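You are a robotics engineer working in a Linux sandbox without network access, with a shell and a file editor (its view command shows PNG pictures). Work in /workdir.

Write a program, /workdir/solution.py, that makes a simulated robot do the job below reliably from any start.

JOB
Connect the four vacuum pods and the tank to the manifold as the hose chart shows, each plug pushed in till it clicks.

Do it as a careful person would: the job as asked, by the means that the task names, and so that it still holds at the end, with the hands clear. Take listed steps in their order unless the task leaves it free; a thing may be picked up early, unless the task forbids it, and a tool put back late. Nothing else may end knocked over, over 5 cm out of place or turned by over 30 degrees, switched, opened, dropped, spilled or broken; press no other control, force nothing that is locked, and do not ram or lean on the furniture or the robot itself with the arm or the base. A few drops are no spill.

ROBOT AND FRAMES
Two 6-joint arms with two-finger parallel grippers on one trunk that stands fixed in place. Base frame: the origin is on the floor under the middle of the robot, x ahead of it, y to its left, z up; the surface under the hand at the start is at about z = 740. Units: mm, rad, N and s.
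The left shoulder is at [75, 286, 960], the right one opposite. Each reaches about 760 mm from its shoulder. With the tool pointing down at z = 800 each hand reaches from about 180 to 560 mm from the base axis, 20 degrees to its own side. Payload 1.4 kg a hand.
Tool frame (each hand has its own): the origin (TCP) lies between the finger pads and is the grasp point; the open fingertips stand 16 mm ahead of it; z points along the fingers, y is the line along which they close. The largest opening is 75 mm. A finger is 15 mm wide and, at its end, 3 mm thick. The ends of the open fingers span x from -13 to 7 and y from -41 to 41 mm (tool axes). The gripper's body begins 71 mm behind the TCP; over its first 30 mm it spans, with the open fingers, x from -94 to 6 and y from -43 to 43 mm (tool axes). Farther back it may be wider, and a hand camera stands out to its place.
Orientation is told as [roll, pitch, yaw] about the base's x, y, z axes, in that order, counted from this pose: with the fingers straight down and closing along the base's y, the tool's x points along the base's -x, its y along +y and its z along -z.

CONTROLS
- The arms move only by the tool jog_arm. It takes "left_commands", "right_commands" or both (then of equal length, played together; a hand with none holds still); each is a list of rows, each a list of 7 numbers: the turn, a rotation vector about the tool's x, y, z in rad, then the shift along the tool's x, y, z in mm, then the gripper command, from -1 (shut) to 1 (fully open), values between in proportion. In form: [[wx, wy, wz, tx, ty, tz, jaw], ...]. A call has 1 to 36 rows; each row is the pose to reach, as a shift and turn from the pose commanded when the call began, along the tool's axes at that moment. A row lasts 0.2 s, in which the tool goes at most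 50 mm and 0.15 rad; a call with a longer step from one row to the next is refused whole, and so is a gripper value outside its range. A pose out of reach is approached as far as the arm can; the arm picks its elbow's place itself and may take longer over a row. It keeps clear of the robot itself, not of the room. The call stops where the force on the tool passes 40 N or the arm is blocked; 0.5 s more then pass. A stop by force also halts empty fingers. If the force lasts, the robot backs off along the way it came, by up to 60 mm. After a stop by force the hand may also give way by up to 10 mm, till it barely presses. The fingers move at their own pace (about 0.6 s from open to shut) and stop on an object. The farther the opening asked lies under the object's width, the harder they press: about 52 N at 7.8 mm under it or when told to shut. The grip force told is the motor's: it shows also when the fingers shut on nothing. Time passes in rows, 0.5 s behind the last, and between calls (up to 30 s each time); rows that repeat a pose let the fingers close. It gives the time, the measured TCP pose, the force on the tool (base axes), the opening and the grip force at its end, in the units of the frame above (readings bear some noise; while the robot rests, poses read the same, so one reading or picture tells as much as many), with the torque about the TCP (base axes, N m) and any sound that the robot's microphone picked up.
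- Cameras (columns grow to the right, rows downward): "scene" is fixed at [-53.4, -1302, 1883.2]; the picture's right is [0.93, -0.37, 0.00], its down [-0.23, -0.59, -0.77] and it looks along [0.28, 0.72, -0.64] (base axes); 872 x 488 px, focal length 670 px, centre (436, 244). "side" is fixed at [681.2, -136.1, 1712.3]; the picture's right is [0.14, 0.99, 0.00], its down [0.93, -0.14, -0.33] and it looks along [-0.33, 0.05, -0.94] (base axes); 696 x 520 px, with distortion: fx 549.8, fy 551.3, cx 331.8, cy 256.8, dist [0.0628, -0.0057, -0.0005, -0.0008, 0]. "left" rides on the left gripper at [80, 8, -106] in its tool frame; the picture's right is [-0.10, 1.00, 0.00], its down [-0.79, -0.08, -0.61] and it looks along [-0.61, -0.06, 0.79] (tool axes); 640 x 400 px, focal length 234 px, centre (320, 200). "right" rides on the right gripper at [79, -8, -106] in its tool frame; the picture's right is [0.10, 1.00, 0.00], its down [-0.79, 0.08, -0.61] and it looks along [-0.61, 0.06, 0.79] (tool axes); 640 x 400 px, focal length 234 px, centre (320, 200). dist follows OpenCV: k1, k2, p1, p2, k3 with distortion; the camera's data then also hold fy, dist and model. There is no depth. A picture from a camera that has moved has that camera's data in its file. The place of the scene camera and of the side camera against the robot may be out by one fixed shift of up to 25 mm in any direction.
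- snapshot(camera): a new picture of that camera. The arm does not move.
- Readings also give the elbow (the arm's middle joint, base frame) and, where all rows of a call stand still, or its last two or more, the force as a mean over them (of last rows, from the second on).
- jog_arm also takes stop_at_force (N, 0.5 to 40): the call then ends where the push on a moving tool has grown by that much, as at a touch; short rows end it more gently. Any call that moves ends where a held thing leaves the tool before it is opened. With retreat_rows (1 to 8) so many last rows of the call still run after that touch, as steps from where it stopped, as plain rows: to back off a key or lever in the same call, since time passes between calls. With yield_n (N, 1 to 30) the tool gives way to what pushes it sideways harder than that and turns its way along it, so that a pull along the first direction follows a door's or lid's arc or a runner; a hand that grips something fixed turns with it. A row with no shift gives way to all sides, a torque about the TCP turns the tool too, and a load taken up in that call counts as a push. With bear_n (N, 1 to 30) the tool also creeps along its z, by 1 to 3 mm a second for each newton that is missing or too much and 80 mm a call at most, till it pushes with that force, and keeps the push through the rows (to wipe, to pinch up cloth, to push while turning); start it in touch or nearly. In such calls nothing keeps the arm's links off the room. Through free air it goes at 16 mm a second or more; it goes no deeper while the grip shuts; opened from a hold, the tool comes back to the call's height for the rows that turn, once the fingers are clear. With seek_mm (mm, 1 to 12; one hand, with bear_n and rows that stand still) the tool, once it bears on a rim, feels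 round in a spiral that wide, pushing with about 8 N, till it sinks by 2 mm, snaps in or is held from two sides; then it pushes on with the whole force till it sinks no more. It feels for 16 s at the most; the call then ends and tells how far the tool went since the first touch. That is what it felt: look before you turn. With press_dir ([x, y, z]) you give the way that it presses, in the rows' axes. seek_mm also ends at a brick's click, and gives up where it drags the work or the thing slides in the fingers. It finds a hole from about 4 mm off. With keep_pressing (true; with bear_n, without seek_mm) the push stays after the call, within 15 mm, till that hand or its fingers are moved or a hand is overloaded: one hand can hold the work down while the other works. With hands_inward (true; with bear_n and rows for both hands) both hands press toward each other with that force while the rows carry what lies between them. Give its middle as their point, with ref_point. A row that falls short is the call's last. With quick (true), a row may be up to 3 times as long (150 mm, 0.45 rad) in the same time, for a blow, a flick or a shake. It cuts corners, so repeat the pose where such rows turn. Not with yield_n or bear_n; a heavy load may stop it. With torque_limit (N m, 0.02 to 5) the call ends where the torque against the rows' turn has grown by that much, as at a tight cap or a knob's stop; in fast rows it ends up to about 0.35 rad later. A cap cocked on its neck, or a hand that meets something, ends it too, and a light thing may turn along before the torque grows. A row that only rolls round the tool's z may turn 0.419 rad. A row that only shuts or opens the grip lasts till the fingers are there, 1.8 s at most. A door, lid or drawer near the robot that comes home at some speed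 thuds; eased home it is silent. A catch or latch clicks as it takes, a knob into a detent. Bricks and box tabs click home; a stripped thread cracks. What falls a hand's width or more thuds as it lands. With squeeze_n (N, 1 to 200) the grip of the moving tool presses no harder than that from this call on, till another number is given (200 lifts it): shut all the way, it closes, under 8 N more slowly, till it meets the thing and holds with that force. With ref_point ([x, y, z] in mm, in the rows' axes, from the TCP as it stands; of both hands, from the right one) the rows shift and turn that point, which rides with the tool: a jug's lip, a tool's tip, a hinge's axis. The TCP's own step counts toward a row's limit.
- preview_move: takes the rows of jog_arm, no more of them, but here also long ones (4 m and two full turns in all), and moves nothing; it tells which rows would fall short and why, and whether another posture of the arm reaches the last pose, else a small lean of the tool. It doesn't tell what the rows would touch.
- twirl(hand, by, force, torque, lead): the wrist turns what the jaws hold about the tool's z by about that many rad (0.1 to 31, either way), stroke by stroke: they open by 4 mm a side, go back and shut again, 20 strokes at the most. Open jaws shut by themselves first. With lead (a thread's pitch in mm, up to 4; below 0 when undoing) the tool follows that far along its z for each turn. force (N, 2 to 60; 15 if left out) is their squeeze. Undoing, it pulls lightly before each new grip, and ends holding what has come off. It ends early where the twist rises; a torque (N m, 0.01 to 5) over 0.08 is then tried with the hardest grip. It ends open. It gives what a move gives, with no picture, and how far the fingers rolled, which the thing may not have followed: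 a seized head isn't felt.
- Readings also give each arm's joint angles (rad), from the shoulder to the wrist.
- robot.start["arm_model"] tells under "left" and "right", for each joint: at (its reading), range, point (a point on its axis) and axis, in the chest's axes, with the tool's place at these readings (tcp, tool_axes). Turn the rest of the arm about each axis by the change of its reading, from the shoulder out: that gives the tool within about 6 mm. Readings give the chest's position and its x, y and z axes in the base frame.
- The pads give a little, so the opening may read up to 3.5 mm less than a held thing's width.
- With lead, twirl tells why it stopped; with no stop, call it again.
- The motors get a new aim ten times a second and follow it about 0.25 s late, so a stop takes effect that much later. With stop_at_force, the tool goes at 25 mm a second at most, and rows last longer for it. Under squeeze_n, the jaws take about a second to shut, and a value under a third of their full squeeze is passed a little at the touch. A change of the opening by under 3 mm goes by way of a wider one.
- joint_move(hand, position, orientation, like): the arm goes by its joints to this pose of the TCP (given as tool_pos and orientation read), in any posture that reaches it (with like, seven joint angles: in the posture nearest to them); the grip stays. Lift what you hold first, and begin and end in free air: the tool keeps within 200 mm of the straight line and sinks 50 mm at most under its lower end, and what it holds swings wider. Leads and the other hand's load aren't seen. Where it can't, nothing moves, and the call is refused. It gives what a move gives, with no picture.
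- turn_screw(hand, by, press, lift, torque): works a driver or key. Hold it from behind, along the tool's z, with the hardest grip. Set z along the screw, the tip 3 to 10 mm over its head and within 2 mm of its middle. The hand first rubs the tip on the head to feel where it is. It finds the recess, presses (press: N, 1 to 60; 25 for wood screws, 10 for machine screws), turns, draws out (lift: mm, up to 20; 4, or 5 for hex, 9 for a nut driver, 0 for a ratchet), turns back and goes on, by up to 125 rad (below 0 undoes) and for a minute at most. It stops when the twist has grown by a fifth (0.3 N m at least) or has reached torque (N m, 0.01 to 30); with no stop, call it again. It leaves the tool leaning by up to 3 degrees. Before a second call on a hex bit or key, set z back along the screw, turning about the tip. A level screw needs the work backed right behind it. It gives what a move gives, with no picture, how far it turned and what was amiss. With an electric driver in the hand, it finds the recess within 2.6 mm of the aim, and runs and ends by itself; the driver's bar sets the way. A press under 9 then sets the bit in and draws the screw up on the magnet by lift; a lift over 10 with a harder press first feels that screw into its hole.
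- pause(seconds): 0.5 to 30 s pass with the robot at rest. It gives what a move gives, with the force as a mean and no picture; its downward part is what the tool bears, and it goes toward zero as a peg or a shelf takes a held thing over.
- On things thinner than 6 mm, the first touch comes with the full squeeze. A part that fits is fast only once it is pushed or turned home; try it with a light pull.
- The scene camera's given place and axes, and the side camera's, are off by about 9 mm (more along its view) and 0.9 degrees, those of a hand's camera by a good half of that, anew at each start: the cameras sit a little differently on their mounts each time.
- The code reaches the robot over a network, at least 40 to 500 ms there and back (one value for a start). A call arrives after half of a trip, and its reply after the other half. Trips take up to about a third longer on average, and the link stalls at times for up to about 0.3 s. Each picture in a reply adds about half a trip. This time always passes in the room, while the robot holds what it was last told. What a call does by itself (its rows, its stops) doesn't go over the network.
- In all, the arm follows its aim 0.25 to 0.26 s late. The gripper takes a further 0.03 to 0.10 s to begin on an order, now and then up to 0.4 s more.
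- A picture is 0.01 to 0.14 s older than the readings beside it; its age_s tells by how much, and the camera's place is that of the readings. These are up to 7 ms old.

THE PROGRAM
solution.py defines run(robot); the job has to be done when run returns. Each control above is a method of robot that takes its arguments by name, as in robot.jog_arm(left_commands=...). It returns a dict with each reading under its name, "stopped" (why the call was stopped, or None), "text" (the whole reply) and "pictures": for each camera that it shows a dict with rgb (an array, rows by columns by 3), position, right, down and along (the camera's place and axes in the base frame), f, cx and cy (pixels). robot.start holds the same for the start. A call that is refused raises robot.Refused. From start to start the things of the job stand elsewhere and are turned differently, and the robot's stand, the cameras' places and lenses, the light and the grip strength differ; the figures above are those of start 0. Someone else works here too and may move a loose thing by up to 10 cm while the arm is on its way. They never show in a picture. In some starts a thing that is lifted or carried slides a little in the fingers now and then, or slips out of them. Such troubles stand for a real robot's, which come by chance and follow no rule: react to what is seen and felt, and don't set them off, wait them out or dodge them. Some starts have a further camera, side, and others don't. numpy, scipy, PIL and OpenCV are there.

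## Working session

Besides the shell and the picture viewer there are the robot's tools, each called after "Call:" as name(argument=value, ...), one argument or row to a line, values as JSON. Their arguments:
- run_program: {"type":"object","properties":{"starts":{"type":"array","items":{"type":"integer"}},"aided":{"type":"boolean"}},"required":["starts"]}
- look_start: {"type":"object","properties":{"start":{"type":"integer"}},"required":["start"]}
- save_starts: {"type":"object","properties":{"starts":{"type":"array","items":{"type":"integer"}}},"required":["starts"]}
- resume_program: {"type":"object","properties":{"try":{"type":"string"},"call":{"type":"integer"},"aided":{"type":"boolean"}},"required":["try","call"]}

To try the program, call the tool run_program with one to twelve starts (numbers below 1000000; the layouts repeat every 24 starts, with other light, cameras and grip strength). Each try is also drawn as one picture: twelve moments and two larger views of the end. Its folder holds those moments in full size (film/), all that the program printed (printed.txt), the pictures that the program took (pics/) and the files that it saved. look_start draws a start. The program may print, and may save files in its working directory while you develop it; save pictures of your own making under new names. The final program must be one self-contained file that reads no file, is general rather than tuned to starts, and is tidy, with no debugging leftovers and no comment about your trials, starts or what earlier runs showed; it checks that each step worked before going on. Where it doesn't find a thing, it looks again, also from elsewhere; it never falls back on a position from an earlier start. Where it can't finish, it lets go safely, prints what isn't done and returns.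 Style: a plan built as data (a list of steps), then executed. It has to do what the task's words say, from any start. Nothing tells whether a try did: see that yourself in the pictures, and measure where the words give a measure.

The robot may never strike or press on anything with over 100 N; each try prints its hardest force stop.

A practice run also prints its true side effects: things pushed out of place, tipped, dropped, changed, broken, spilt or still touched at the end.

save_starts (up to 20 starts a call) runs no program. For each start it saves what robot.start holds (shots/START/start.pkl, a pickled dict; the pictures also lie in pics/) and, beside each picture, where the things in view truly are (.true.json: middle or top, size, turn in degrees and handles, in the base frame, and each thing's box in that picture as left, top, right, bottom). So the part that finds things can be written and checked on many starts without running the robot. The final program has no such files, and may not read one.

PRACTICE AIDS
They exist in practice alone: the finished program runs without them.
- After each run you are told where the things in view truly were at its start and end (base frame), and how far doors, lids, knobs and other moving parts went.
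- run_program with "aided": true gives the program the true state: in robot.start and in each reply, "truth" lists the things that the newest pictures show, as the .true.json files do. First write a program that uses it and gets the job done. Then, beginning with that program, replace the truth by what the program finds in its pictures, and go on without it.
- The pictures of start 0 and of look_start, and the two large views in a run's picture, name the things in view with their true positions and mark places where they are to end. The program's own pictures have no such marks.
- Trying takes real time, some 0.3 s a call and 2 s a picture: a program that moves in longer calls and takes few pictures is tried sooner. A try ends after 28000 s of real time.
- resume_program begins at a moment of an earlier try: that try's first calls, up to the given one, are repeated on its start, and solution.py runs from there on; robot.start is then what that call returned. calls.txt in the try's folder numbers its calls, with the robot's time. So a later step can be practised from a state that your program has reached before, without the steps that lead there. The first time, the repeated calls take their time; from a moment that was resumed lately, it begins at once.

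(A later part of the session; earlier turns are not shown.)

View /workdir/v/a.png

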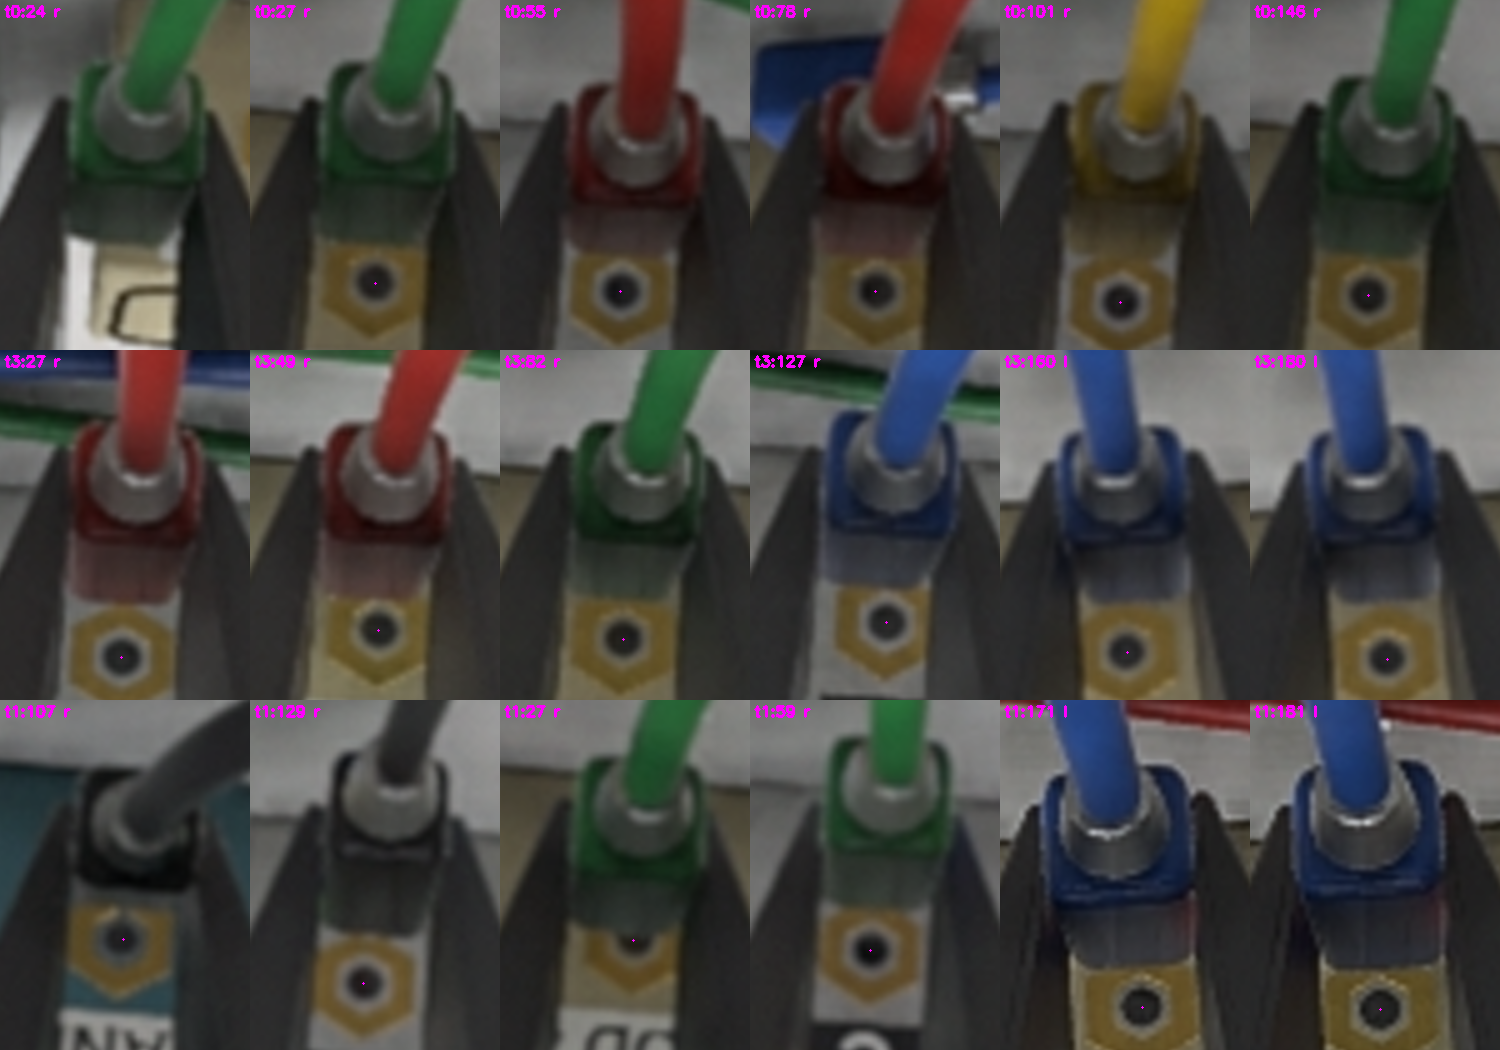

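```bash
cd /workdir && wc -l src/*.py && cat src/a_head.py src/b_arm.py src/c_view.py
```

```text
   40 src/a_head.py
  126 src/b_arm.py
  159 src/c_view.py
  186 src/d_map.py
  190 src/e_plug.py
   29 src/f_chart.py
   89 src/g_body.py
   78 src/h_grasp.py
  115 src/i_bench.py
  280 src/j_job.py
 1292 total
"""Connects the vacuum pods and the tank to the manifold as the hose chart shows.

Units are mm, rad and N, in the robot's base frame unless a name says otherwise.
"""
from collections import Counter, namedtuple
from itertools import islice, product

import cv2
import numpy as np
from scipy.spatial.transform import Rotation

SIDES = {"right": -1, "left": 1}
UP = np.array([0.0, 0.0, 1.0])
TABLE = 740.0


def unit(v):
    return v / np.linalg.norm(v, axis=-1, keepdims=True)


def turn(vector):
    return cv2.Rodrigues(np.asarray(vector, float))[0]


def turn_of(matrix):
    return cv2.Rodrigues(np.ascontiguousarray(matrix))[0].ravel()


def euler(roll, pitch, yaw):
    return turn([0, 0, yaw]) @ turn([0, pitch, 0]) @ turn([roll, 0, 0])


def wrap(angle):
    return (angle + np.pi) % (2 * np.pi) - np.pi


def heading(yaw):
    return np.array([np.cos(yaw), np.sin(yaw), 0.0])


# ---------------------------------------------------------------- arms

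JOINTS = [0, 1, 3, 4, 5, 6]
FINGERS_DOWN = np.diag([-1.0, 1.0, -1.0])
PLAY = np.array([0.8, 4, 2, 10, 8, 8]) * 1e-3  # dead band of each joint's friction
BACKLASH = np.array([2.7, 1.3, 0.25, 0.45, 1.5, 0]) * 1e-3  # by which each link trails its motor
STILL = np.array([0.3, 0.4, 0.4, 1, 1, 3]) * 1e-3  # turns too small to be worth crossing it
GIVE = np.array([4, 4, 4, 85, 85, 85]) * 1e-3  # rad per N m that each joint yields
SAG = 0.05  # no free joint rests farther than this from its aim
WIDE_OPEN = 75.0


def tool_axes(yaw, tilt, roll=0.0):
    """Axes of a tool whose fingers lean by `tilt` from straight down toward `yaw`."""
    return euler(roll, -tilt, yaw) @ FINGERS_DOWN


def tool_angles(axes):
    roll, pitch, yaw = Rotation.from_matrix(axes @ FINGERS_DOWN).as_euler("xyz")
    return np.array([yaw, -pitch, roll])


class Chain:
    """Forward and inverse kinematics of one arm."""

    def __init__(self, start, side):
        model = start["arm_model"][side]
        chest, origin = np.array(start["chest axes"]).T, np.array(start["chest position"])
        self.at = np.array(model["at"])[JOINTS]
        self.low, self.high = np.array(model["range"])[JOINTS].T
        self.points = np.array(model["point"])[JOINTS] @ chest.T + origin
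        self.axes = unit(np.array(model["axis"])[JOINTS] @ chest.T)
        self.tcp = chest @ model["tcp"] + origin
        self.tool = Rotation.from_matrix(chest @ np.array(model["tool_axes"]).T).as_matrix()

    def solve(self, q):
        """The tool's place, axes and Jacobian at joint angles q."""
        rot, shift, axes, points = np.eye(3), np.zeros(3), [], []
        for axis, point, angle in zip(self.axes, self.points, q - self.at):
            axes.append(rot @ axis)
            points.append(rot @ point + shift)
            rot = rot @ turn(axis * angle)
            shift = points[-1] - rot @ point
        place, axes = rot @ self.tcp + shift, np.array(axes)
        return place, rot @ self.tool, np.vstack([np.cross(axes, place - points).T, axes.T])

    def pose(self, q):
        return self.solve(q)[:2]

    def angles(self, place, axes, q, margin=0.0):
        """Joint angles near q for a pose, and by how much they miss it."""
        scale = np.repeat([1.0, 200.0], 3)
        for _ in range(30):
            here, here_axes, jacobian = self.solve(q)
            error = scale * np.r_[place - here, turn_of(axes @ here_axes.T)]
            if np.abs(error).max() < 0.01:
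                break
            jacobian = jacobian * scale[:, None]
            step = np.linalg.solve(jacobian.T @ jacobian + 25 * np.eye(6), jacobian.T @ error)
            q = np.clip(q + step * min(1, 0.4 / np.abs(step).max()), self.low + margin, self.high - margin)
        return q, np.linalg.norm(error)

    def reaches(self, pose):
        """Whether the pose lies well inside the arm's range, elbow up."""
        axes = tool_axes(*pose[3:])
        wrist = pose[:3] - 200 * axes[:, 2] - self.points[0]
        swing = np.arctan2(wrist[1], wrist[0])
        if abs(swing) > 1.75 or abs(swing - pose[3]) > 2.5:
            return False
        guess = np.array([swing, 0.5, 1.8, 0.6, 1.57, np.clip(swing - pose[3], -2, 2)])
        return self.angles(pose[:3], axes, guess, margin=np.array([0.1, 0.1, 0.2, 0.06, 0.2, 0.1]))[1] < 1


class Arm:
    """One arm: what it reads, what it was last told, and where its camera is said to sit."""

    def __init__(self, start, side):
        self.side, self.chain = side, Chain(start, side)
        self.motors, self.lag = np.array(start[f"{side}_joint angles"])[JOINTS], np.zeros(6)
        self.q = self.gap = None
        self.read(start)
        self.aim, self.slack, self.opening = self.q, np.zeros(6), WIDE_OPEN
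        picture, (place, axes) = start["pictures"][side], self.chain.pose(self.q)
        camera = Rotation.from_matrix(np.array([picture["right"], picture["down"], picture["along"]]).T)
        self.camera_place, self.camera_axes = (picture["position"] - place) @ axes, axes.T @ camera.as_matrix()
        self.white = bench_white(picture["rgb"])

    def read(self, reply):
        axes = euler(*reply[f"{self.side}_orientation"]) @ FINGERS_DOWN
        rough = np.array(reply[f"{self.side}_joint angles"])[JOINTS]
        motors = self.chain.angles(np.array(reply[f"{self.side}_tool_pos"]), axes, rough, margin=-0.2)[0]
        self.motors, self.lag = motors, np.clip(self.lag + motors - self.motors, -BACKLASH, BACKLASH)
        self.q = motors - self.lag
        self.gap = reply[f"{self.side}_finger_gap"]

    def lead(self, postures):
        """The aims that bring the links through these postures in spite of sag, friction and backlash."""
        aims, q, aim, slack, lag = [], self.q, self.aim, self.slack, self.lag
        for posture in postures:
            sense = np.sign(posture - q) * (np.abs(posture - q) > STILL)
            way, take_up = (posture - q) * np.abs(sense), (BACKLASH * sense - lag) * np.abs(sense)
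            step = way + take_up + 0.8 * (PLAY * sense - slack) * np.abs(sense)
            q, aim, slack, lag = q + way, aim + step, np.clip(slack + step, -PLAY, PLAY), lag + take_up
            self.motors = np.where(np.abs(q - postures[-1]) > 0.012, q, self.motors)
            aims.append(aim)
        return aims

    def in_steps(self, aims):
        """The aims, with others put between where one row would be too long."""
        steps = []
        for last, aim in zip([self.aim] + aims, aims):
            (a, a_axes), (b, b_axes) = self.chain.pose(last), self.chain.pose(aim)
            count = int(max(np.linalg.norm(b - a) / 48, np.linalg.norm(turn_of(b_axes @ a_axes.T)) / 0.142)) + 1
            steps += [last + (aim - last) * (k + 1) / count for k in range(count)]
        return steps

    def rows(self, aims):
        """The rows of one jog_arm call for these aims, which count as told from now on."""
        origin, origin_axes = self.chain.pose(self.aim)
        rows = []
        for aim in aims:
            place, axes = self.chain.pose(aim)
            row = np.r_[turn_of(origin_axes.T @ axes), (place - origin) @ origin_axes, 2 * self.opening / WIDE_OPEN - 1]
            rows.append(row.tolist())
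            self.aim, self.slack = aim, np.clip(self.slack + aim - self.aim, -PLAY, PLAY)
        return rows
# ---------------------------------------------------------------- pictures

HUES = {"red": 2, "yellow": 50, "green": 133, "blue": 219}
COLOURS = [*HUES, "black"]
FINGERTIP = np.array([6.5, 1.55, 15.5])  # rear corner of a fingertip, y counted from its pad
FINGER = np.array([(x, y, z) for xs, ys, z in (((-5, 6.5), (1.2, 3.5), 15.5), ((-33, 6.5), (1.2, 12), -20),
                                               ((-66, 6.5), (1.2, 24), -45), ((-90, 6.5), (1.2, 30), -68))
                   for x in xs for y in ys], float)
PALM = np.array([(x, y, z) for x in (-94, 8) for y in (-62, 62) for z in (-68, -125)], float)


def sample(image, pixels):
    """Image values at sub-pixel places; NaN outside the picture."""
    grid = pixels.reshape(-1, pixels.shape[-2], 2).astype(np.float32)
    values = cv2.remap(np.ascontiguousarray(image), grid, None, cv2.INTER_LINEAR, borderMode=cv2.BORDER_CONSTANT, borderValue=[np.nan] * 4)
    return values.reshape(pixels.shape[:-1] + image.shape[2:])


def bench_white(rgb):
    """The colour of the bare bench in a picture that looks down on it."""
    pixels = rgb[:160:3, ::3].reshape(-1, 3).astype(np.float32)
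    return np.median(pixels[pixels.min(1) >= np.median(pixels.min(1))], axis=0)


class View:
    """A hand camera's picture, scaled so that the bench is white, and where it was taken."""

    def __init__(self, picture, arm):
        self.arm, self.q, self.gap = arm, arm.q, arm.gap
        self.rgb = picture["rgb"].astype(np.float32) / arm.white
        self.hue, self.saturation, self.value = cv2.split(cv2.cvtColor(self.rgb, cv2.COLOR_RGB2HSV))
        self.chroma = self.saturation * self.value
        self.focus = picture["f"]
        self.centre = np.array([picture["cx"], picture["cy"]]) - 0.5
        self.place = self.axes = self.tool_place = self.tool_axes = self.blind = None
        self.inks, self.shares, self.ports = {}, {}, []

    def project(self, points):
        local = (points - self.place) @ self.axes
        return local[..., :2] / np.maximum(local[..., 2:], 1) * self.focus + self.centre

    def rays(self, pixels):
        flat = (pixels - self.centre) / self.focus
        return np.concatenate([flat, np.ones_like(flat[..., :1])], -1) @ self.axes.T

    def on_plane(self, pixels, point, normal):
        """Where the pixels' rays meet a plane; NaN where they don't."""
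        rays = self.rays(pixels)
        reach = ((point - self.place) @ normal) / (rays @ normal + 1e-12)
        return self.place + rays * np.where(reach > 0, reach, np.nan)[..., None]

    def at(self, image, points):
        """Image values where the points show; NaN behind the gripper."""
        pixels = self.project(points)
        values = sample(image, pixels)
        values[~(sample(self.blind, pixels) < 0.5)] = np.nan
        return values

    def fingertips(self):
        return self.tool_place + ((FINGERTIP + [0, self.gap / 2, 0]) * [[1, -1, 1], [1, 1, 1]]) @ self.tool_axes.T

    def mask_gripper(self):
        """Marks the pixels that the hand itself covers."""
        self.blind = np.zeros(self.value.shape, np.float32)
        fingers = [(FINGER + [0, self.gap / 2, 0]) * [1, side, 1] for side in (-1, 1)]
        for part in [f[k:k + 8] for f in fingers for k in (0, 4, 8)] + [PALM]:
            pixels = self.project(self.tool_place + part @ self.tool_axes.T)
            cv2.fillConvexPoly(self.blind, cv2.convexHull(pixels.round().astype(np.int32)), 1)
        self.blind = cv2.dilate(self.blind, np.ones((3, 3)))
        self.blind[[0, -1]] = self.blind[:, [0, -1]] = 1

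    def ink(self, colour):
        """How strongly each pixel has this hose colour: 0 on the bench, about 0.4 on a plug."""
        if colour not in self.inks:
            if colour == "black":
                wide = cv2.copyMakeBorder(cv2.blur(self.value, (5, 5)), *[30] * 4, cv2.BORDER_REPLICATE)
                ground = cv2.morphologyEx(wide, cv2.MORPH_CLOSE, np.ones((55, 55)))[30:-30, 30:-30]
                shade = self.value / np.clip(ground, 0.1, 1.1)
                self.inks[colour] = 0.6 * np.clip(1 - shade, 0, 1) * (self.chroma < 0.1) * (ground > 0.5)
            else:
                self.inks[colour] = self.chroma * (np.abs((self.hue - HUES[colour] + 180) % 360 - 180) < 18)
        return self.inks[colour]

    def share(self, colour):
        """How much of each pixel a thing of this hose colour fills, from 0 to 1."""
        if colour not in self.shares:
            ink = self.ink(colour)
            if colour == "black":
                self.shares[colour] = np.clip(4 * ink - 0.36, 0, 1)
            else:
                full = cv2.dilate(ink * (self.saturation > (0.42 if colour == "green" else 0.52)), np.ones((5, 5)))
                self.shares[colour] = np.clip(ink / np.maximum(full, 0.01), 0, 1) * (full > 0.12)
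        return self.shares[colour]


def find_fingertips(views):
    """Pixels of the open fingers' tips, from pictures in which only the background differs."""
    view, value = views[-1], np.max([np.minimum(view.value, 0.9) for view in views], axis=0)
    solid = cv2.morphologyEx((value < 0.5).astype(np.uint8), cv2.MORPH_OPEN, np.ones((9, 9)))
    found = []
    for u, v in view.project(view.fingertips()).astype(int):
        rows, columns = np.nonzero(solid[v - 25:v + 50, u - 35:u + 35])
        if not len(rows):
            return None
        u, v = int(columns[rows == rows.min()].mean()) + u - 35, rows.min() + v - 25
        patch = value[v - 22:v + 1, u - 14:u + 15]
        ground, finger = 0.85 * np.percentile(patch, 70), 1.2 * np.percentile(patch, 2)
        cover = np.clip((ground - patch) / max(ground - finger, 0.1), 0, 1)
        width = cover.sum(1)
        above = np.nonzero(width < 2)[0]
        if not len(above) or above[-1] > 19:
            return None
        k = above[-1]
        across = cover[k + 1:k + 3].sum(0)
        found.append([u - 14 + across @ np.arange(29) / across.sum(), v - 22 + k + (2 - width[k]) / (width[k + 1] - width[k])])
    return np.array(found)


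def find_holes(view, face, normal, scales):
    """Pixels of the dark holes in brass nuts on the plane of the fixtures' faces."""
    red = cv2.GaussianBlur(view.rgb[..., 0], (0, 0), 1.2)
    rows, columns = np.nonzero((red == cv2.erode(red, np.ones((5, 5)))) & (red < 0.65) & (view.blind == 0))
    points = view.on_plane(np.c_[columns, rows].astype(float), face, normal)
    points = points[(np.abs(points[:, 2] - face[2]) < 90) & (np.linalg.norm(points - view.place, axis=1) < 620)]
    if not len(points):
        return np.zeros((0, 2))
    across = np.cross(UP, normal)
    angles = np.arange(12) * np.pi / 6
    circle = np.outer(np.cos(angles), across) + np.outer(np.sin(angles), UP)
    disc = np.vstack([radius * circle for radius in np.arange(0.5, 5.6, 0.5)])
    area = np.linalg.norm(disc, axis=1)

    def around(image, middles, radius):
        """Values on a ring; those across it stand in for any that a finger hides."""
        values = view.at(image, middles[:, None] + radius * circle)
        return np.nan_to_num(np.where(np.isnan(values), np.roll(values, 6, axis=1), values))

    holes = []
    for scale in scales:
        near = points[around(red, points, 7 * scale).min(1) > sample(red, view.project(points)[None])[0]]
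        for _ in range(5):
            if len(near):
                level = view.at(red, near[:, None] + scale * disc)
                weight = np.clip(np.percentile(level, 55, axis=1)[:, None] - level, 0, None) * area + 1e-9
                near = (near + scale * (weight @ disc) / weight.sum(1)[:, None])[np.isfinite(weight).all(1)]
        if not len(near):
            continue
        ring, core = around(view.rgb, near, 7 * scale), around(view.rgb[..., 0], near, 1.2 * scale).mean(1)
        brass = (ring[..., 0] - ring[..., 2]) / np.maximum(ring[..., 0], 0.2)
        golden = np.abs(np.median(ring[..., 1] / np.maximum(ring[..., 0], 0.01), axis=1) - 0.82) < 0.13
        score = np.minimum(np.percentile(brass, 15, axis=1), 1 - core / np.maximum(np.percentile(ring[..., 0], 15, axis=1), 0.1))
        holes += [(s, p) for s, p in zip(score[golden], view.project(near[golden])) if s > 0.2]
    kept = []
    for _, pixel in sorted(holes, key=lambda hole: -hole[0]):
        if all(np.linalg.norm(pixel - other) > 6 for other in kept):
            kept.append(pixel)
    return np.array(kept).reshape(-1, 2)
```

```bash
cd /workdir && cat src/d_map.py src/e_plug.py
```

```text
# ---------------------------------------------------------------- the fixtures and the arms' errors

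# The ports from the robot's left to its right, as they stand and as the chart draws them,
# with their places along the row.
PORTS = {"POD 1": 320, "POD 2": 215, "A": 90, "B": 45, "C": 0, "D": -45, "IN": -90,
         "POD 3": -195, "POD 4": -295, "TANK": -395}
MANIFOLD = ("A", "B", "C", "D", "IN")
PORT_HEIGHT = TABLE + 31


class Map:
    """Kalman filter over each arm's errors and the place of the row of ports.

    An arm has 18 states: fixed joint offsets, joint offsets that wander with the posture,
    and the shift and turn of the camera on its mount. The row has three: x, y and yaw.
    """

    BASE = {"right": 0, "left": 18}
    WANDER = 0.004

    def __init__(self):
        arm = [0.03] * 6 + [self.WANDER] * 6 + [3.5, 3.5, 7] + [0.01] * 3
        self.state = np.r_[np.zeros(36), 500, 0, 0]
        self.cov = np.diag(np.square(arm + arm + [80, 200, 0.03]))
        self.last_posture = {}
        self.row_found = False
        self.filled = set()

    @property
    def open_ports(self):
        return [name for name in PORTS if name not in self.filled]

    @property
    def yaw(self):
        return self.state[38]

    @property
    def inward(self):
        return heading(self.yaw)

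    def depth(self, point):
        """How far a point lies beyond the line of the ports."""
        return (point - self.port("C")) @ self.inward

    def port(self, name):
        return self.ports([name])[0]

    def ports(self, names, state=None):
        x, y, yaw = (self.state if state is None else state)[36:]
        return [x, y, PORT_HEIGHT] + np.outer([PORTS[name] for name in names], heading(yaw + np.pi / 2))

    def offsets(self, side):
        base = self.BASE[side]
        return self.state[base:base + 6] + self.state[base + 6:base + 12]

    def moved(self, side, q):
        """Lets the wandering offsets fade by how far the arm went since its last picture."""
        way = np.linalg.norm(q - self.last_posture.get(side, q))
        self.last_posture[side] = q
        keep, part = 0.93 * np.exp(-way / 1.5), np.arange(6) + self.BASE[side] + 6
        self.state[part] *= keep
        self.cov[part] *= keep
        self.cov[:, part] *= keep
        self.cov[part, part] += (1 - keep ** 2) * self.WANDER ** 2

    def place(self, view, state):
        """Sets the view's pose; returns how the camera's shift and turn depend on the state."""
        arm, base = view.arm, self.BASE[view.arm.side]
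        errors = state[base:base + 18]
        view.tool_place, view.tool_axes, jacobian = arm.chain.solve(view.q + errors[:6] + errors[6:12])
        lever = view.tool_axes @ (arm.camera_place + arm.camera_axes @ errors[12:15])
        view.place, view.axes = view.tool_place + lever, view.tool_axes @ turn(errors[15:]) @ arm.camera_axes
        jacobian[:3] += np.cross(jacobian[3:].T, lever).T
        slope = np.zeros((6, len(state)))
        slope[:, base:base + 12] = np.hstack([jacobian, jacobian])
        slope[:3, base + 12:base + 15] = view.tool_axes @ arm.camera_axes
        slope[3:, base + 15:base + 18] = view.tool_axes
        return slope

    @staticmethod
    def pixel_slopes(view, camera_slope, points):
        """How the points' pixels depend on the state through the camera, and on the points."""
        local = (points - view.place) @ view.axes
        by_point = np.array([view.focus / max(z, 1) * np.array([[1, 0, -x / z], [0, 1, -y / z]]) @ view.axes.T
                             for x, y, z in local])
        by_state = [a @ (np.cross(p - view.place, camera_slope[3:].T).T - camera_slope[:3]) for a, p in zip(by_point, points)]
        return np.array(by_state), by_point

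    def predict_ports(self, view, state, names):
        camera_slope = self.place(view, state)
        points = self.ports(names, state)
        slopes, by_point = self.pixel_slopes(view, camera_slope, points)
        slopes[:, :, 36:38] = by_point[:, :, :2]
        slopes[:, :, 38] = np.einsum("kij,kj->ki", by_point, np.cross(UP, points - [*state[36:38], 0]))
        return view.project(points), slopes

    def predict_tips(self, view, state):
        camera_slope = self.place(view, state)
        base = self.BASE[view.arm.side]
        camera_slope[:, base:base + 12] = 0
        return view.project(view.fingertips()), self.pixel_slopes(view, camera_slope, view.fingertips())[0]

    def update(self, predict, pixels, noise, state):
        """Takes in measured pixels, iterating from a first guess of the state."""
        for _ in range(5):
            expected, slopes = predict(state)
            slopes = slopes.reshape(-1, len(state))
            spread = slopes @ self.cov @ slopes.T + np.diag(np.repeat(noise, 2) ** 2)
            gain = np.linalg.solve(spread, slopes @ self.cov).T
            state = self.state + gain @ ((pixels - expected).ravel() + slopes @ (state - self.state))
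        cov = self.cov - gain @ spread @ gain.T
        self.state, self.cov = state, (cov + cov.T) / 2

    def see_fingertips(self, views):
        """Finds how the camera sits against the fingers."""
        self.place(views[-1], self.state)
        tips = find_fingertips(views)
        if tips is not None:
            self.update(lambda state: self.predict_tips(views[-1], state), tips, [0.35, 0.35], self.state)
        return tips is not None

    def match(self, view, state, names, holes, first):
        """Grows one pairing of a port and a hole into the likeliest set of pairings."""
        expected, slopes = self.predict_ports(view, state, names)
        expected = expected + slopes @ (self.state - state)
        slopes = slopes.reshape(-1, len(state))
        cov = slopes @ self.cov @ slopes.T + np.eye(len(slopes)) * (0.8 if self.row_found else 2.0) ** 2
        pairs, total, count = [], 0.0, len(names)
        while True:
            blocks = cov.reshape(count, 2, count, 2)[range(count), :, range(count)] + 1e-6 * np.eye(2)
            miss = holes - expected[:, None]
            misfit = np.einsum("khi,kij,khj->kh", miss, np.linalg.inv(blocks), miss)
            gain = 8 - 0.5 * np.log(np.abs(np.linalg.det(blocks)))[:, None] - 0.5 * misfit
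            gain[misfit > 16] = -np.inf
            for port, hole in pairs:
                gain[port], gain[:, hole] = -np.inf, -np.inf
            port, hole = np.unravel_index(gain.argmax(), gain.shape) if pairs else first
            if gain[port, hole] == -np.inf:
                return total, pairs
            pairs.append((port, hole))
            total += gain[port, hole]
            link = cov[:, 2 * port:2 * port + 2] @ np.linalg.inv(blocks[port])
            expected = expected + (link @ miss[port, hole]).reshape(-1, 2)
            cov = cov - link @ cov[2 * port:2 * port + 2]

    def see(self, view, names):
        """Places a new view, with the help of those named open ports that show; returns their names."""
        self.moved(view.arm.side, view.q)
        self.place(view, self.state)
        view.mask_gripper()
        seen = self.see_ports(view, names) if names else []
        self.place(view, self.state)
        return seen

    def see_ports(self, view, names):
        face, inward = self.port("C"), self.inward
        holes = find_holes(view, face, inward, (1.0,) if self.row_found else (0.8, 1.0, 1.25))
        if not len(holes):
            return []
        points = view.on_plane(holes, face, UP)
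        expected = view.project(self.ports(names))
        guesses = []
        for port, hole in np.ndindex(len(names), len(holes)):
            state = self.state.copy()
            if self.row_found and np.linalg.norm(expected[port] - holes[hole]) > 70:
                continue
            if not self.row_found:
                if not 300 < points[hole, 0] < 750:
                    continue
                state[36:38] += (points[hole] - self.port(names[port]))[:2]
            guesses.append((*self.match(view, state, names, holes, (port, hole)), state))
        guesses.sort(key=lambda guess: -guess[0])
        if not guesses or len(guesses[0][1]) < (1 if self.row_found else 6):
            return []
        score, pairs, state = guesses[0]
        rivals = [other for other, other_pairs, _ in guesses if other_pairs and not set(other_pairs) & set(pairs)]
        if score < max(rivals, default=-1.0) + 3:
            return []
        seen = [names[port] for port, _ in pairs]
        ranges = np.linalg.norm(self.ports(seen, state) - view.place, axis=1)
        self.update(lambda guess: self.predict_ports(view, guess, seen), holes[[hole for _, hole in pairs]],
                    0.25 + 0.3 * view.focus / ranges, state)
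        self.row_found = True
        return seen


# ---------------------------------------------------------------- plugs

PLUG = np.array([13.2, 7.05, 7.05])  # half sizes of a plug's body; its x points along the pin
PIN_TIP = 22.8
FERRULE = 5.4  # radius of the metal cone behind the body
ROUNDING = 2.0
LYING = TABLE + 7.4
HOSE_LEVEL = TABLE + 5
HOSE_LENGTH = 480.0
CORNERS = np.array([(x, y, z) for x in (-1, 1) for y in (-1, 1) for z in (-1, 1)]) * (PLUG - ROUNDING)


class Plug(namedtuple("Plug", "colour place axes fit")):
    """A plug's pose, and the part of its outline that the pictures bear out."""

    @property
    def yaw(self):
        return np.arctan2(self.axes[1, 0], self.axes[0, 0])

    @property
    def tip(self):
        return self.place + PIN_TIP * self.axes[:, 0]


class Piece(Plug):
    """A short piece of a hose; its x points along the hose toward the end in question."""


def outline(eye, place, axes):
    """Points along a plug's outline as seen from the eye, and the outward normals there."""
    corners, sight = place + CORNERS @ axes.T, unit(place - eye)
    across = unit(np.cross(sight, [0.3, 0.5, 0.8]))
    local = (corners - eye) @ np.array([across, np.cross(sight, across), sight]).T
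    hull = corners[cv2.convexHull((1000 * local[:, :2] / local[:, 2:]).astype(np.float32), returnPoints=False).ravel()]
    points, normals = [], []
    for a, b in zip(hull, np.roll(hull, -1, axis=0)):
        normal = np.cross(unit(a - eye), b - a)
        count = int(np.linalg.norm(normal) / 1.2) + 1
        normal = unit(normal + 1e-9) * np.sign(normal @ (a - place))
        points.append(a + np.outer((np.arange(count) + 0.5) / count, b - a) + ROUNDING * normal)
        normals.append(np.tile(normal, (count, 1)))
    return np.vstack(points), np.vstack(normals)


def edge_offsets(view, colour, points, normals, span):
    """How far outward the colour's edge lies from each outline point, and whether it shows."""
    steps = np.linspace(-span, span, 25)
    share = view.at(view.share(colour), points[:, None] + normals[:, None] * steps[:, None])
    crossing = (share[:, :-1] >= 0.5) & (share[:, 1:] < 0.5)
    rows = np.arange(len(points))
    nearest = np.argmin(np.where(crossing, np.abs(steps[:-1] + steps[1:]), np.inf), axis=1)
    found = crossing[rows, nearest]
    inner, outer = share[rows, nearest], share[rows, nearest + 1]
    offsets = steps[nearest] + (steps[1] - steps[0]) * (inner - 0.5) / np.where(found, inner - outer, 1)
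    return np.where(found, offsets, 0), found, np.isfinite(share[:, 12])


def fit_plug(views, guess, spread, spans=(7, 6, 4, 3, 2.5, 2, 2, 2)):
    """Fits a plug's outline to the views, as placed for the last of them.

    `spread` tells how far the guess may be out: shift and turn in the guess's own axes.
    Further unknowns are the blur's widening of the outline and a shift of each earlier view.
    """
    weights = np.r_[spread, 0.3, [1.0] * 3 * (len(views) - 1)] ** -2.0
    unknown = np.zeros(len(weights))
    for span in spans:
        place, axes = guess.place + guess.axes @ unknown[:3], guess.axes @ turn(unknown[3:6])
        normal, gradient, agreed, shown = np.diag(weights), -weights * unknown, 0, 0
        for k, view in enumerate(reversed(views)):
            shift = slice(4 + 3 * k, 7 + 3 * k)
            centre = place + (unknown[shift] if k else 0)
            pixel = np.linalg.norm(centre - view.place) / view.focus
            points, normals = outline(view.place, centre, axes)
            offsets, found, visible = edge_offsets(view, guess.colour, points + normals * pixel * unknown[6], normals, span)
            slopes = np.zeros((len(points), len(unknown)))
            slopes[:, :3], slopes[:, 3:6] = normals @ guess.axes, np.cross(points - centre, normals) @ guess.axes
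            slopes[:, 6] = pixel
            if k:
                slopes[:, shift] = normals
            trust = found / (1 + (offsets / (span / 5)) ** 2) / (span / 3 * max(pixel, 0.7)) ** 2
            normal += slopes.T @ (slopes * trust[:, None])
            gradient += slopes.T @ (trust * offsets)
            agreed += np.sum(found & (np.abs(offsets) < max(0.8, 0.8 * pixel)))
            shown += max(visible.sum(), 20)
        unknown += np.linalg.solve(normal, gradient)
    return Plug(guess.colour, guess.place + guess.axes @ unknown[:3], guess.axes @ turn(unknown[3:6]), agreed / shown)


def fit_held(view, held):
    """The pose, in the tool's frame, of the plug between the fingers, which shows from behind.

    The ferrule's rim gives the place of its rear end, the upper front edge that of its nose.
    """
    place, axes = view.tool_place + view.tool_axes @ held.place, view.tool_axes @ held.axes
    over = unit(np.cross(unit((place - view.place) @ axes) * [1, 0, 1], [0, 1, 0]))
    arc = np.linspace(0, np.pi, 14)
    rim = np.c_[0 * arc, np.cos(arc), np.sin(arc)]
    nose = np.outer(np.linspace(-4, 4, 7), [0, 1, 0]) + (PLUG - ROUNDING) * [1, 0, 1] + ROUNDING * over
    points, normals = np.vstack([FERRULE * rim - [PLUG[0], 0, 0], nose]), np.vstack([-rim, np.tile(over, (7, 1))])
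    pale = view.rgb.min(2)
    spread = np.array([1.2, 0.6, 1.2, 0.04])  # shift along the plug's axes, and pitch
    grid = np.stack(np.meshgrid(*[np.linspace(-1, 1, n) for n in (5, 3, 13, 13)]), -1).reshape(-1, 4) * spread
    best = np.zeros(4)
    for reach, width in ((6, 1.1), (2, 0.8), (1, 0.6), (0.4, 0.6), (0.2, 0.6)):
        trials = best + reach * grid * ([1, 0.3, 1, 1] if reach > 2 else 1)
        turns = Rotation.from_rotvec(np.outer(trials[:, 3], [0, 1, 0])).as_matrix()
        dark, bright = (sample(pale, view.project(
            place + (trials[:, None, :3] + (points + side * width * normals) @ turns.transpose(0, 2, 1)) @ axes.T))
            for side in (-1, 1))
        steps = np.nan_to_num((bright - dark) / (bright + dark + 0.3))
        edges = np.c_[steps[:, :len(rim)].mean(1), steps[:, len(rim):].mean(1)]
        score = (edges / np.maximum(edges.max(0), 0.05)).sum(1) - 0.03 * np.log1p((trials / spread) ** 2).sum(1)
        best = trials[score.argmax()]
    return Plug(held.colour, held.place + held.axes @ best[:3], held.axes @ turn([0, best[3], 0]), edges[score.argmax()].min())


def hose_shows(views, colour, points, yaws):
    """How well a hose through each point, running at its yaw, fits the views: 1 at best."""
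    sides = np.stack([-np.sin(yaws), np.cos(yaws), 0 * yaws], -1)[..., None, :] * np.array([-8.5, -2, 0, 2, 8.5])[:, None]
    ridges = [view.at(view.ink(colour), points[..., None, :] + sides) @ [-0.5, 0.3, 0.4, 0.3, -0.5] for view in views]
    ridge = np.maximum(np.nan_to_num(np.fmax.reduce(ridges), nan=0.03), 0)
    return ridge / (ridge + 0.08)


def follow_hose(views, plug, length, step=8.0):
    """The likeliest course of a plug's hose as rows of x, y, z, yaw and how well it shows."""
    bends = np.array([-0.22, -0.08, 0, 0.08, 0.22])
    start = plug.place - (PLUG[0] + 7) * plug.axes[:, 0]
    paths, scores = np.r_[start[:2], HOSE_LEVEL, plug.yaw + np.pi, 0][None, None], np.zeros(1)
    for _ in range(int(length / step)):
        yaws, scores = (paths[:, -1, 3:4] + bends).ravel(), (scores[:, None] - 3 * bends ** 2).ravel()
        paths = np.repeat(paths, len(bends), axis=0)
        ends = paths[:, -1, :3] + step * np.c_[np.cos(yaws), np.sin(yaws), 0 * yaws]
        shows = hose_shows(views, plug.colour, ends, yaws)
        order = np.argsort(-scores - shows)
        best = order[np.sort(np.unique(np.c_[ends[order] // 3, yaws[order] // 0.2], axis=0, return_index=True)[1])[:150]]
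        paths, scores = np.concatenate([paths, np.c_[ends, yaws, shows][:, None]], axis=1)[best], (scores + shows)[best]
    return paths[0, 1:]


def find_hose(view, piece):
    """The piece of hose that lies nearest to where one was expected, or None."""
    aside, yaws = (grid.ravel() for grid in np.meshgrid(np.arange(-40.0, 41), piece.yaw + np.linspace(-0.5, 0.5, 11)))
    middles = np.r_[piece.place[:2], HOSE_LEVEL] + np.outer(aside, piece.axes[:, 1])
    points = middles[:, None] + np.c_[np.cos(yaws), np.sin(yaws), 0 * yaws][:, None] * np.linspace(-16, 16, 7)[:, None]
    shows = hose_shows([view], piece.colour, points, np.repeat(yaws[:, None], 7, axis=1)).mean(1)
    best = np.argmax(shows - 0.005 * np.abs(aside))
    return Piece(piece.colour, middles[best], euler(0, 0, yaws[best]), shows[best]) if shows[best] > 0.4 else None


def edge_steps(view, colour, place, axes):
    """By how much the colour falls off across the outline of a plug lying so, point by point."""
    points, normals = outline(view.place, place, axes)
    return np.nan_to_num(view.at(view.ink(colour), points - 2.5 * normals) - view.at(view.ink(colour), points + 2.5 * normals))


def spot_plugs(view, colour, wanted):
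    """The plugs of a colour that lie on the bench, at places for which `wanted` holds."""
    solid = (view.share(colour) > 0.5) & (view.blind == 0)
    crossing = np.max([view.ink(other) for other in HUES if other != colour], axis=0) > 0.1
    solid = solid | crossing & cv2.morphologyEx(solid.astype(np.uint8), cv2.MORPH_CLOSE, np.ones((9, 9)))
    depth = cv2.distanceTransform(solid, cv2.DIST_L2, 5)
    rows, columns = np.nonzero((depth == cv2.dilate(depth, np.ones((7, 7)))) & (depth > 2.4))
    places = view.on_plane(np.c_[columns, rows].astype(float), LYING * UP, UP)
    radii = depth[rows, columns] * ((places - view.place) @ view.axes[:, 2]) / view.focus
    tried, plugs = [], []
    for k in np.argsort(-depth[rows, columns]):
        place = places[k]
        if not 5.3 < radii[k] < 17 or np.linalg.norm(place - view.place) > 520 or not wanted(place):
            continue
        if any(np.linalg.norm(place - other) < 16 for other in tried):
            continue
        tried.append(place)
        axes = max((euler(0, 0, yaw) for yaw in np.arange(12) * np.pi / 12), key=lambda axes: edge_steps(view, colour, place, axes).mean())
        plug = fit_plug([view], Plug(colour, place, axes, 0), [30, 30, 2, 0.25, 0.1, 1])
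        if plug.fit < 0.5 or np.percentile(edge_steps(view, colour, plug.place, plug.axes), 45) < 0.14:
            continue
        ends = [plug, plug._replace(axes=plug.axes @ euler(0, 0, np.pi))]
        hoses = [follow_hose([view], end, 40)[:, 4].mean() for end in ends]
        if max(hoses) > 0.25 and abs(hoses[0] - hoses[1]) > 0.12:
            plugs.append(ends[np.argmax(hoses)])
    return plugs


def clutter(views, plug):
    """The part of the fingers' room on and beside a plug that other hoses take up."""
    room = np.array([[(x, y, 12 if abs(y) < 8 else 4) for y in range(-18, 19, 2)] for x in range(-14, 9, 2)])
    points = np.r_[plug.place[:2], TABLE] + room @ euler(0, 0, plug.yaw).T
    others = [np.fmin.reduce([view.at(view.share(colour), points) for view in views]) for colour in COLOURS if colour != plug.colour]
    return np.mean(np.nan_to_num(np.max(others, axis=0)) > 0.6)
```

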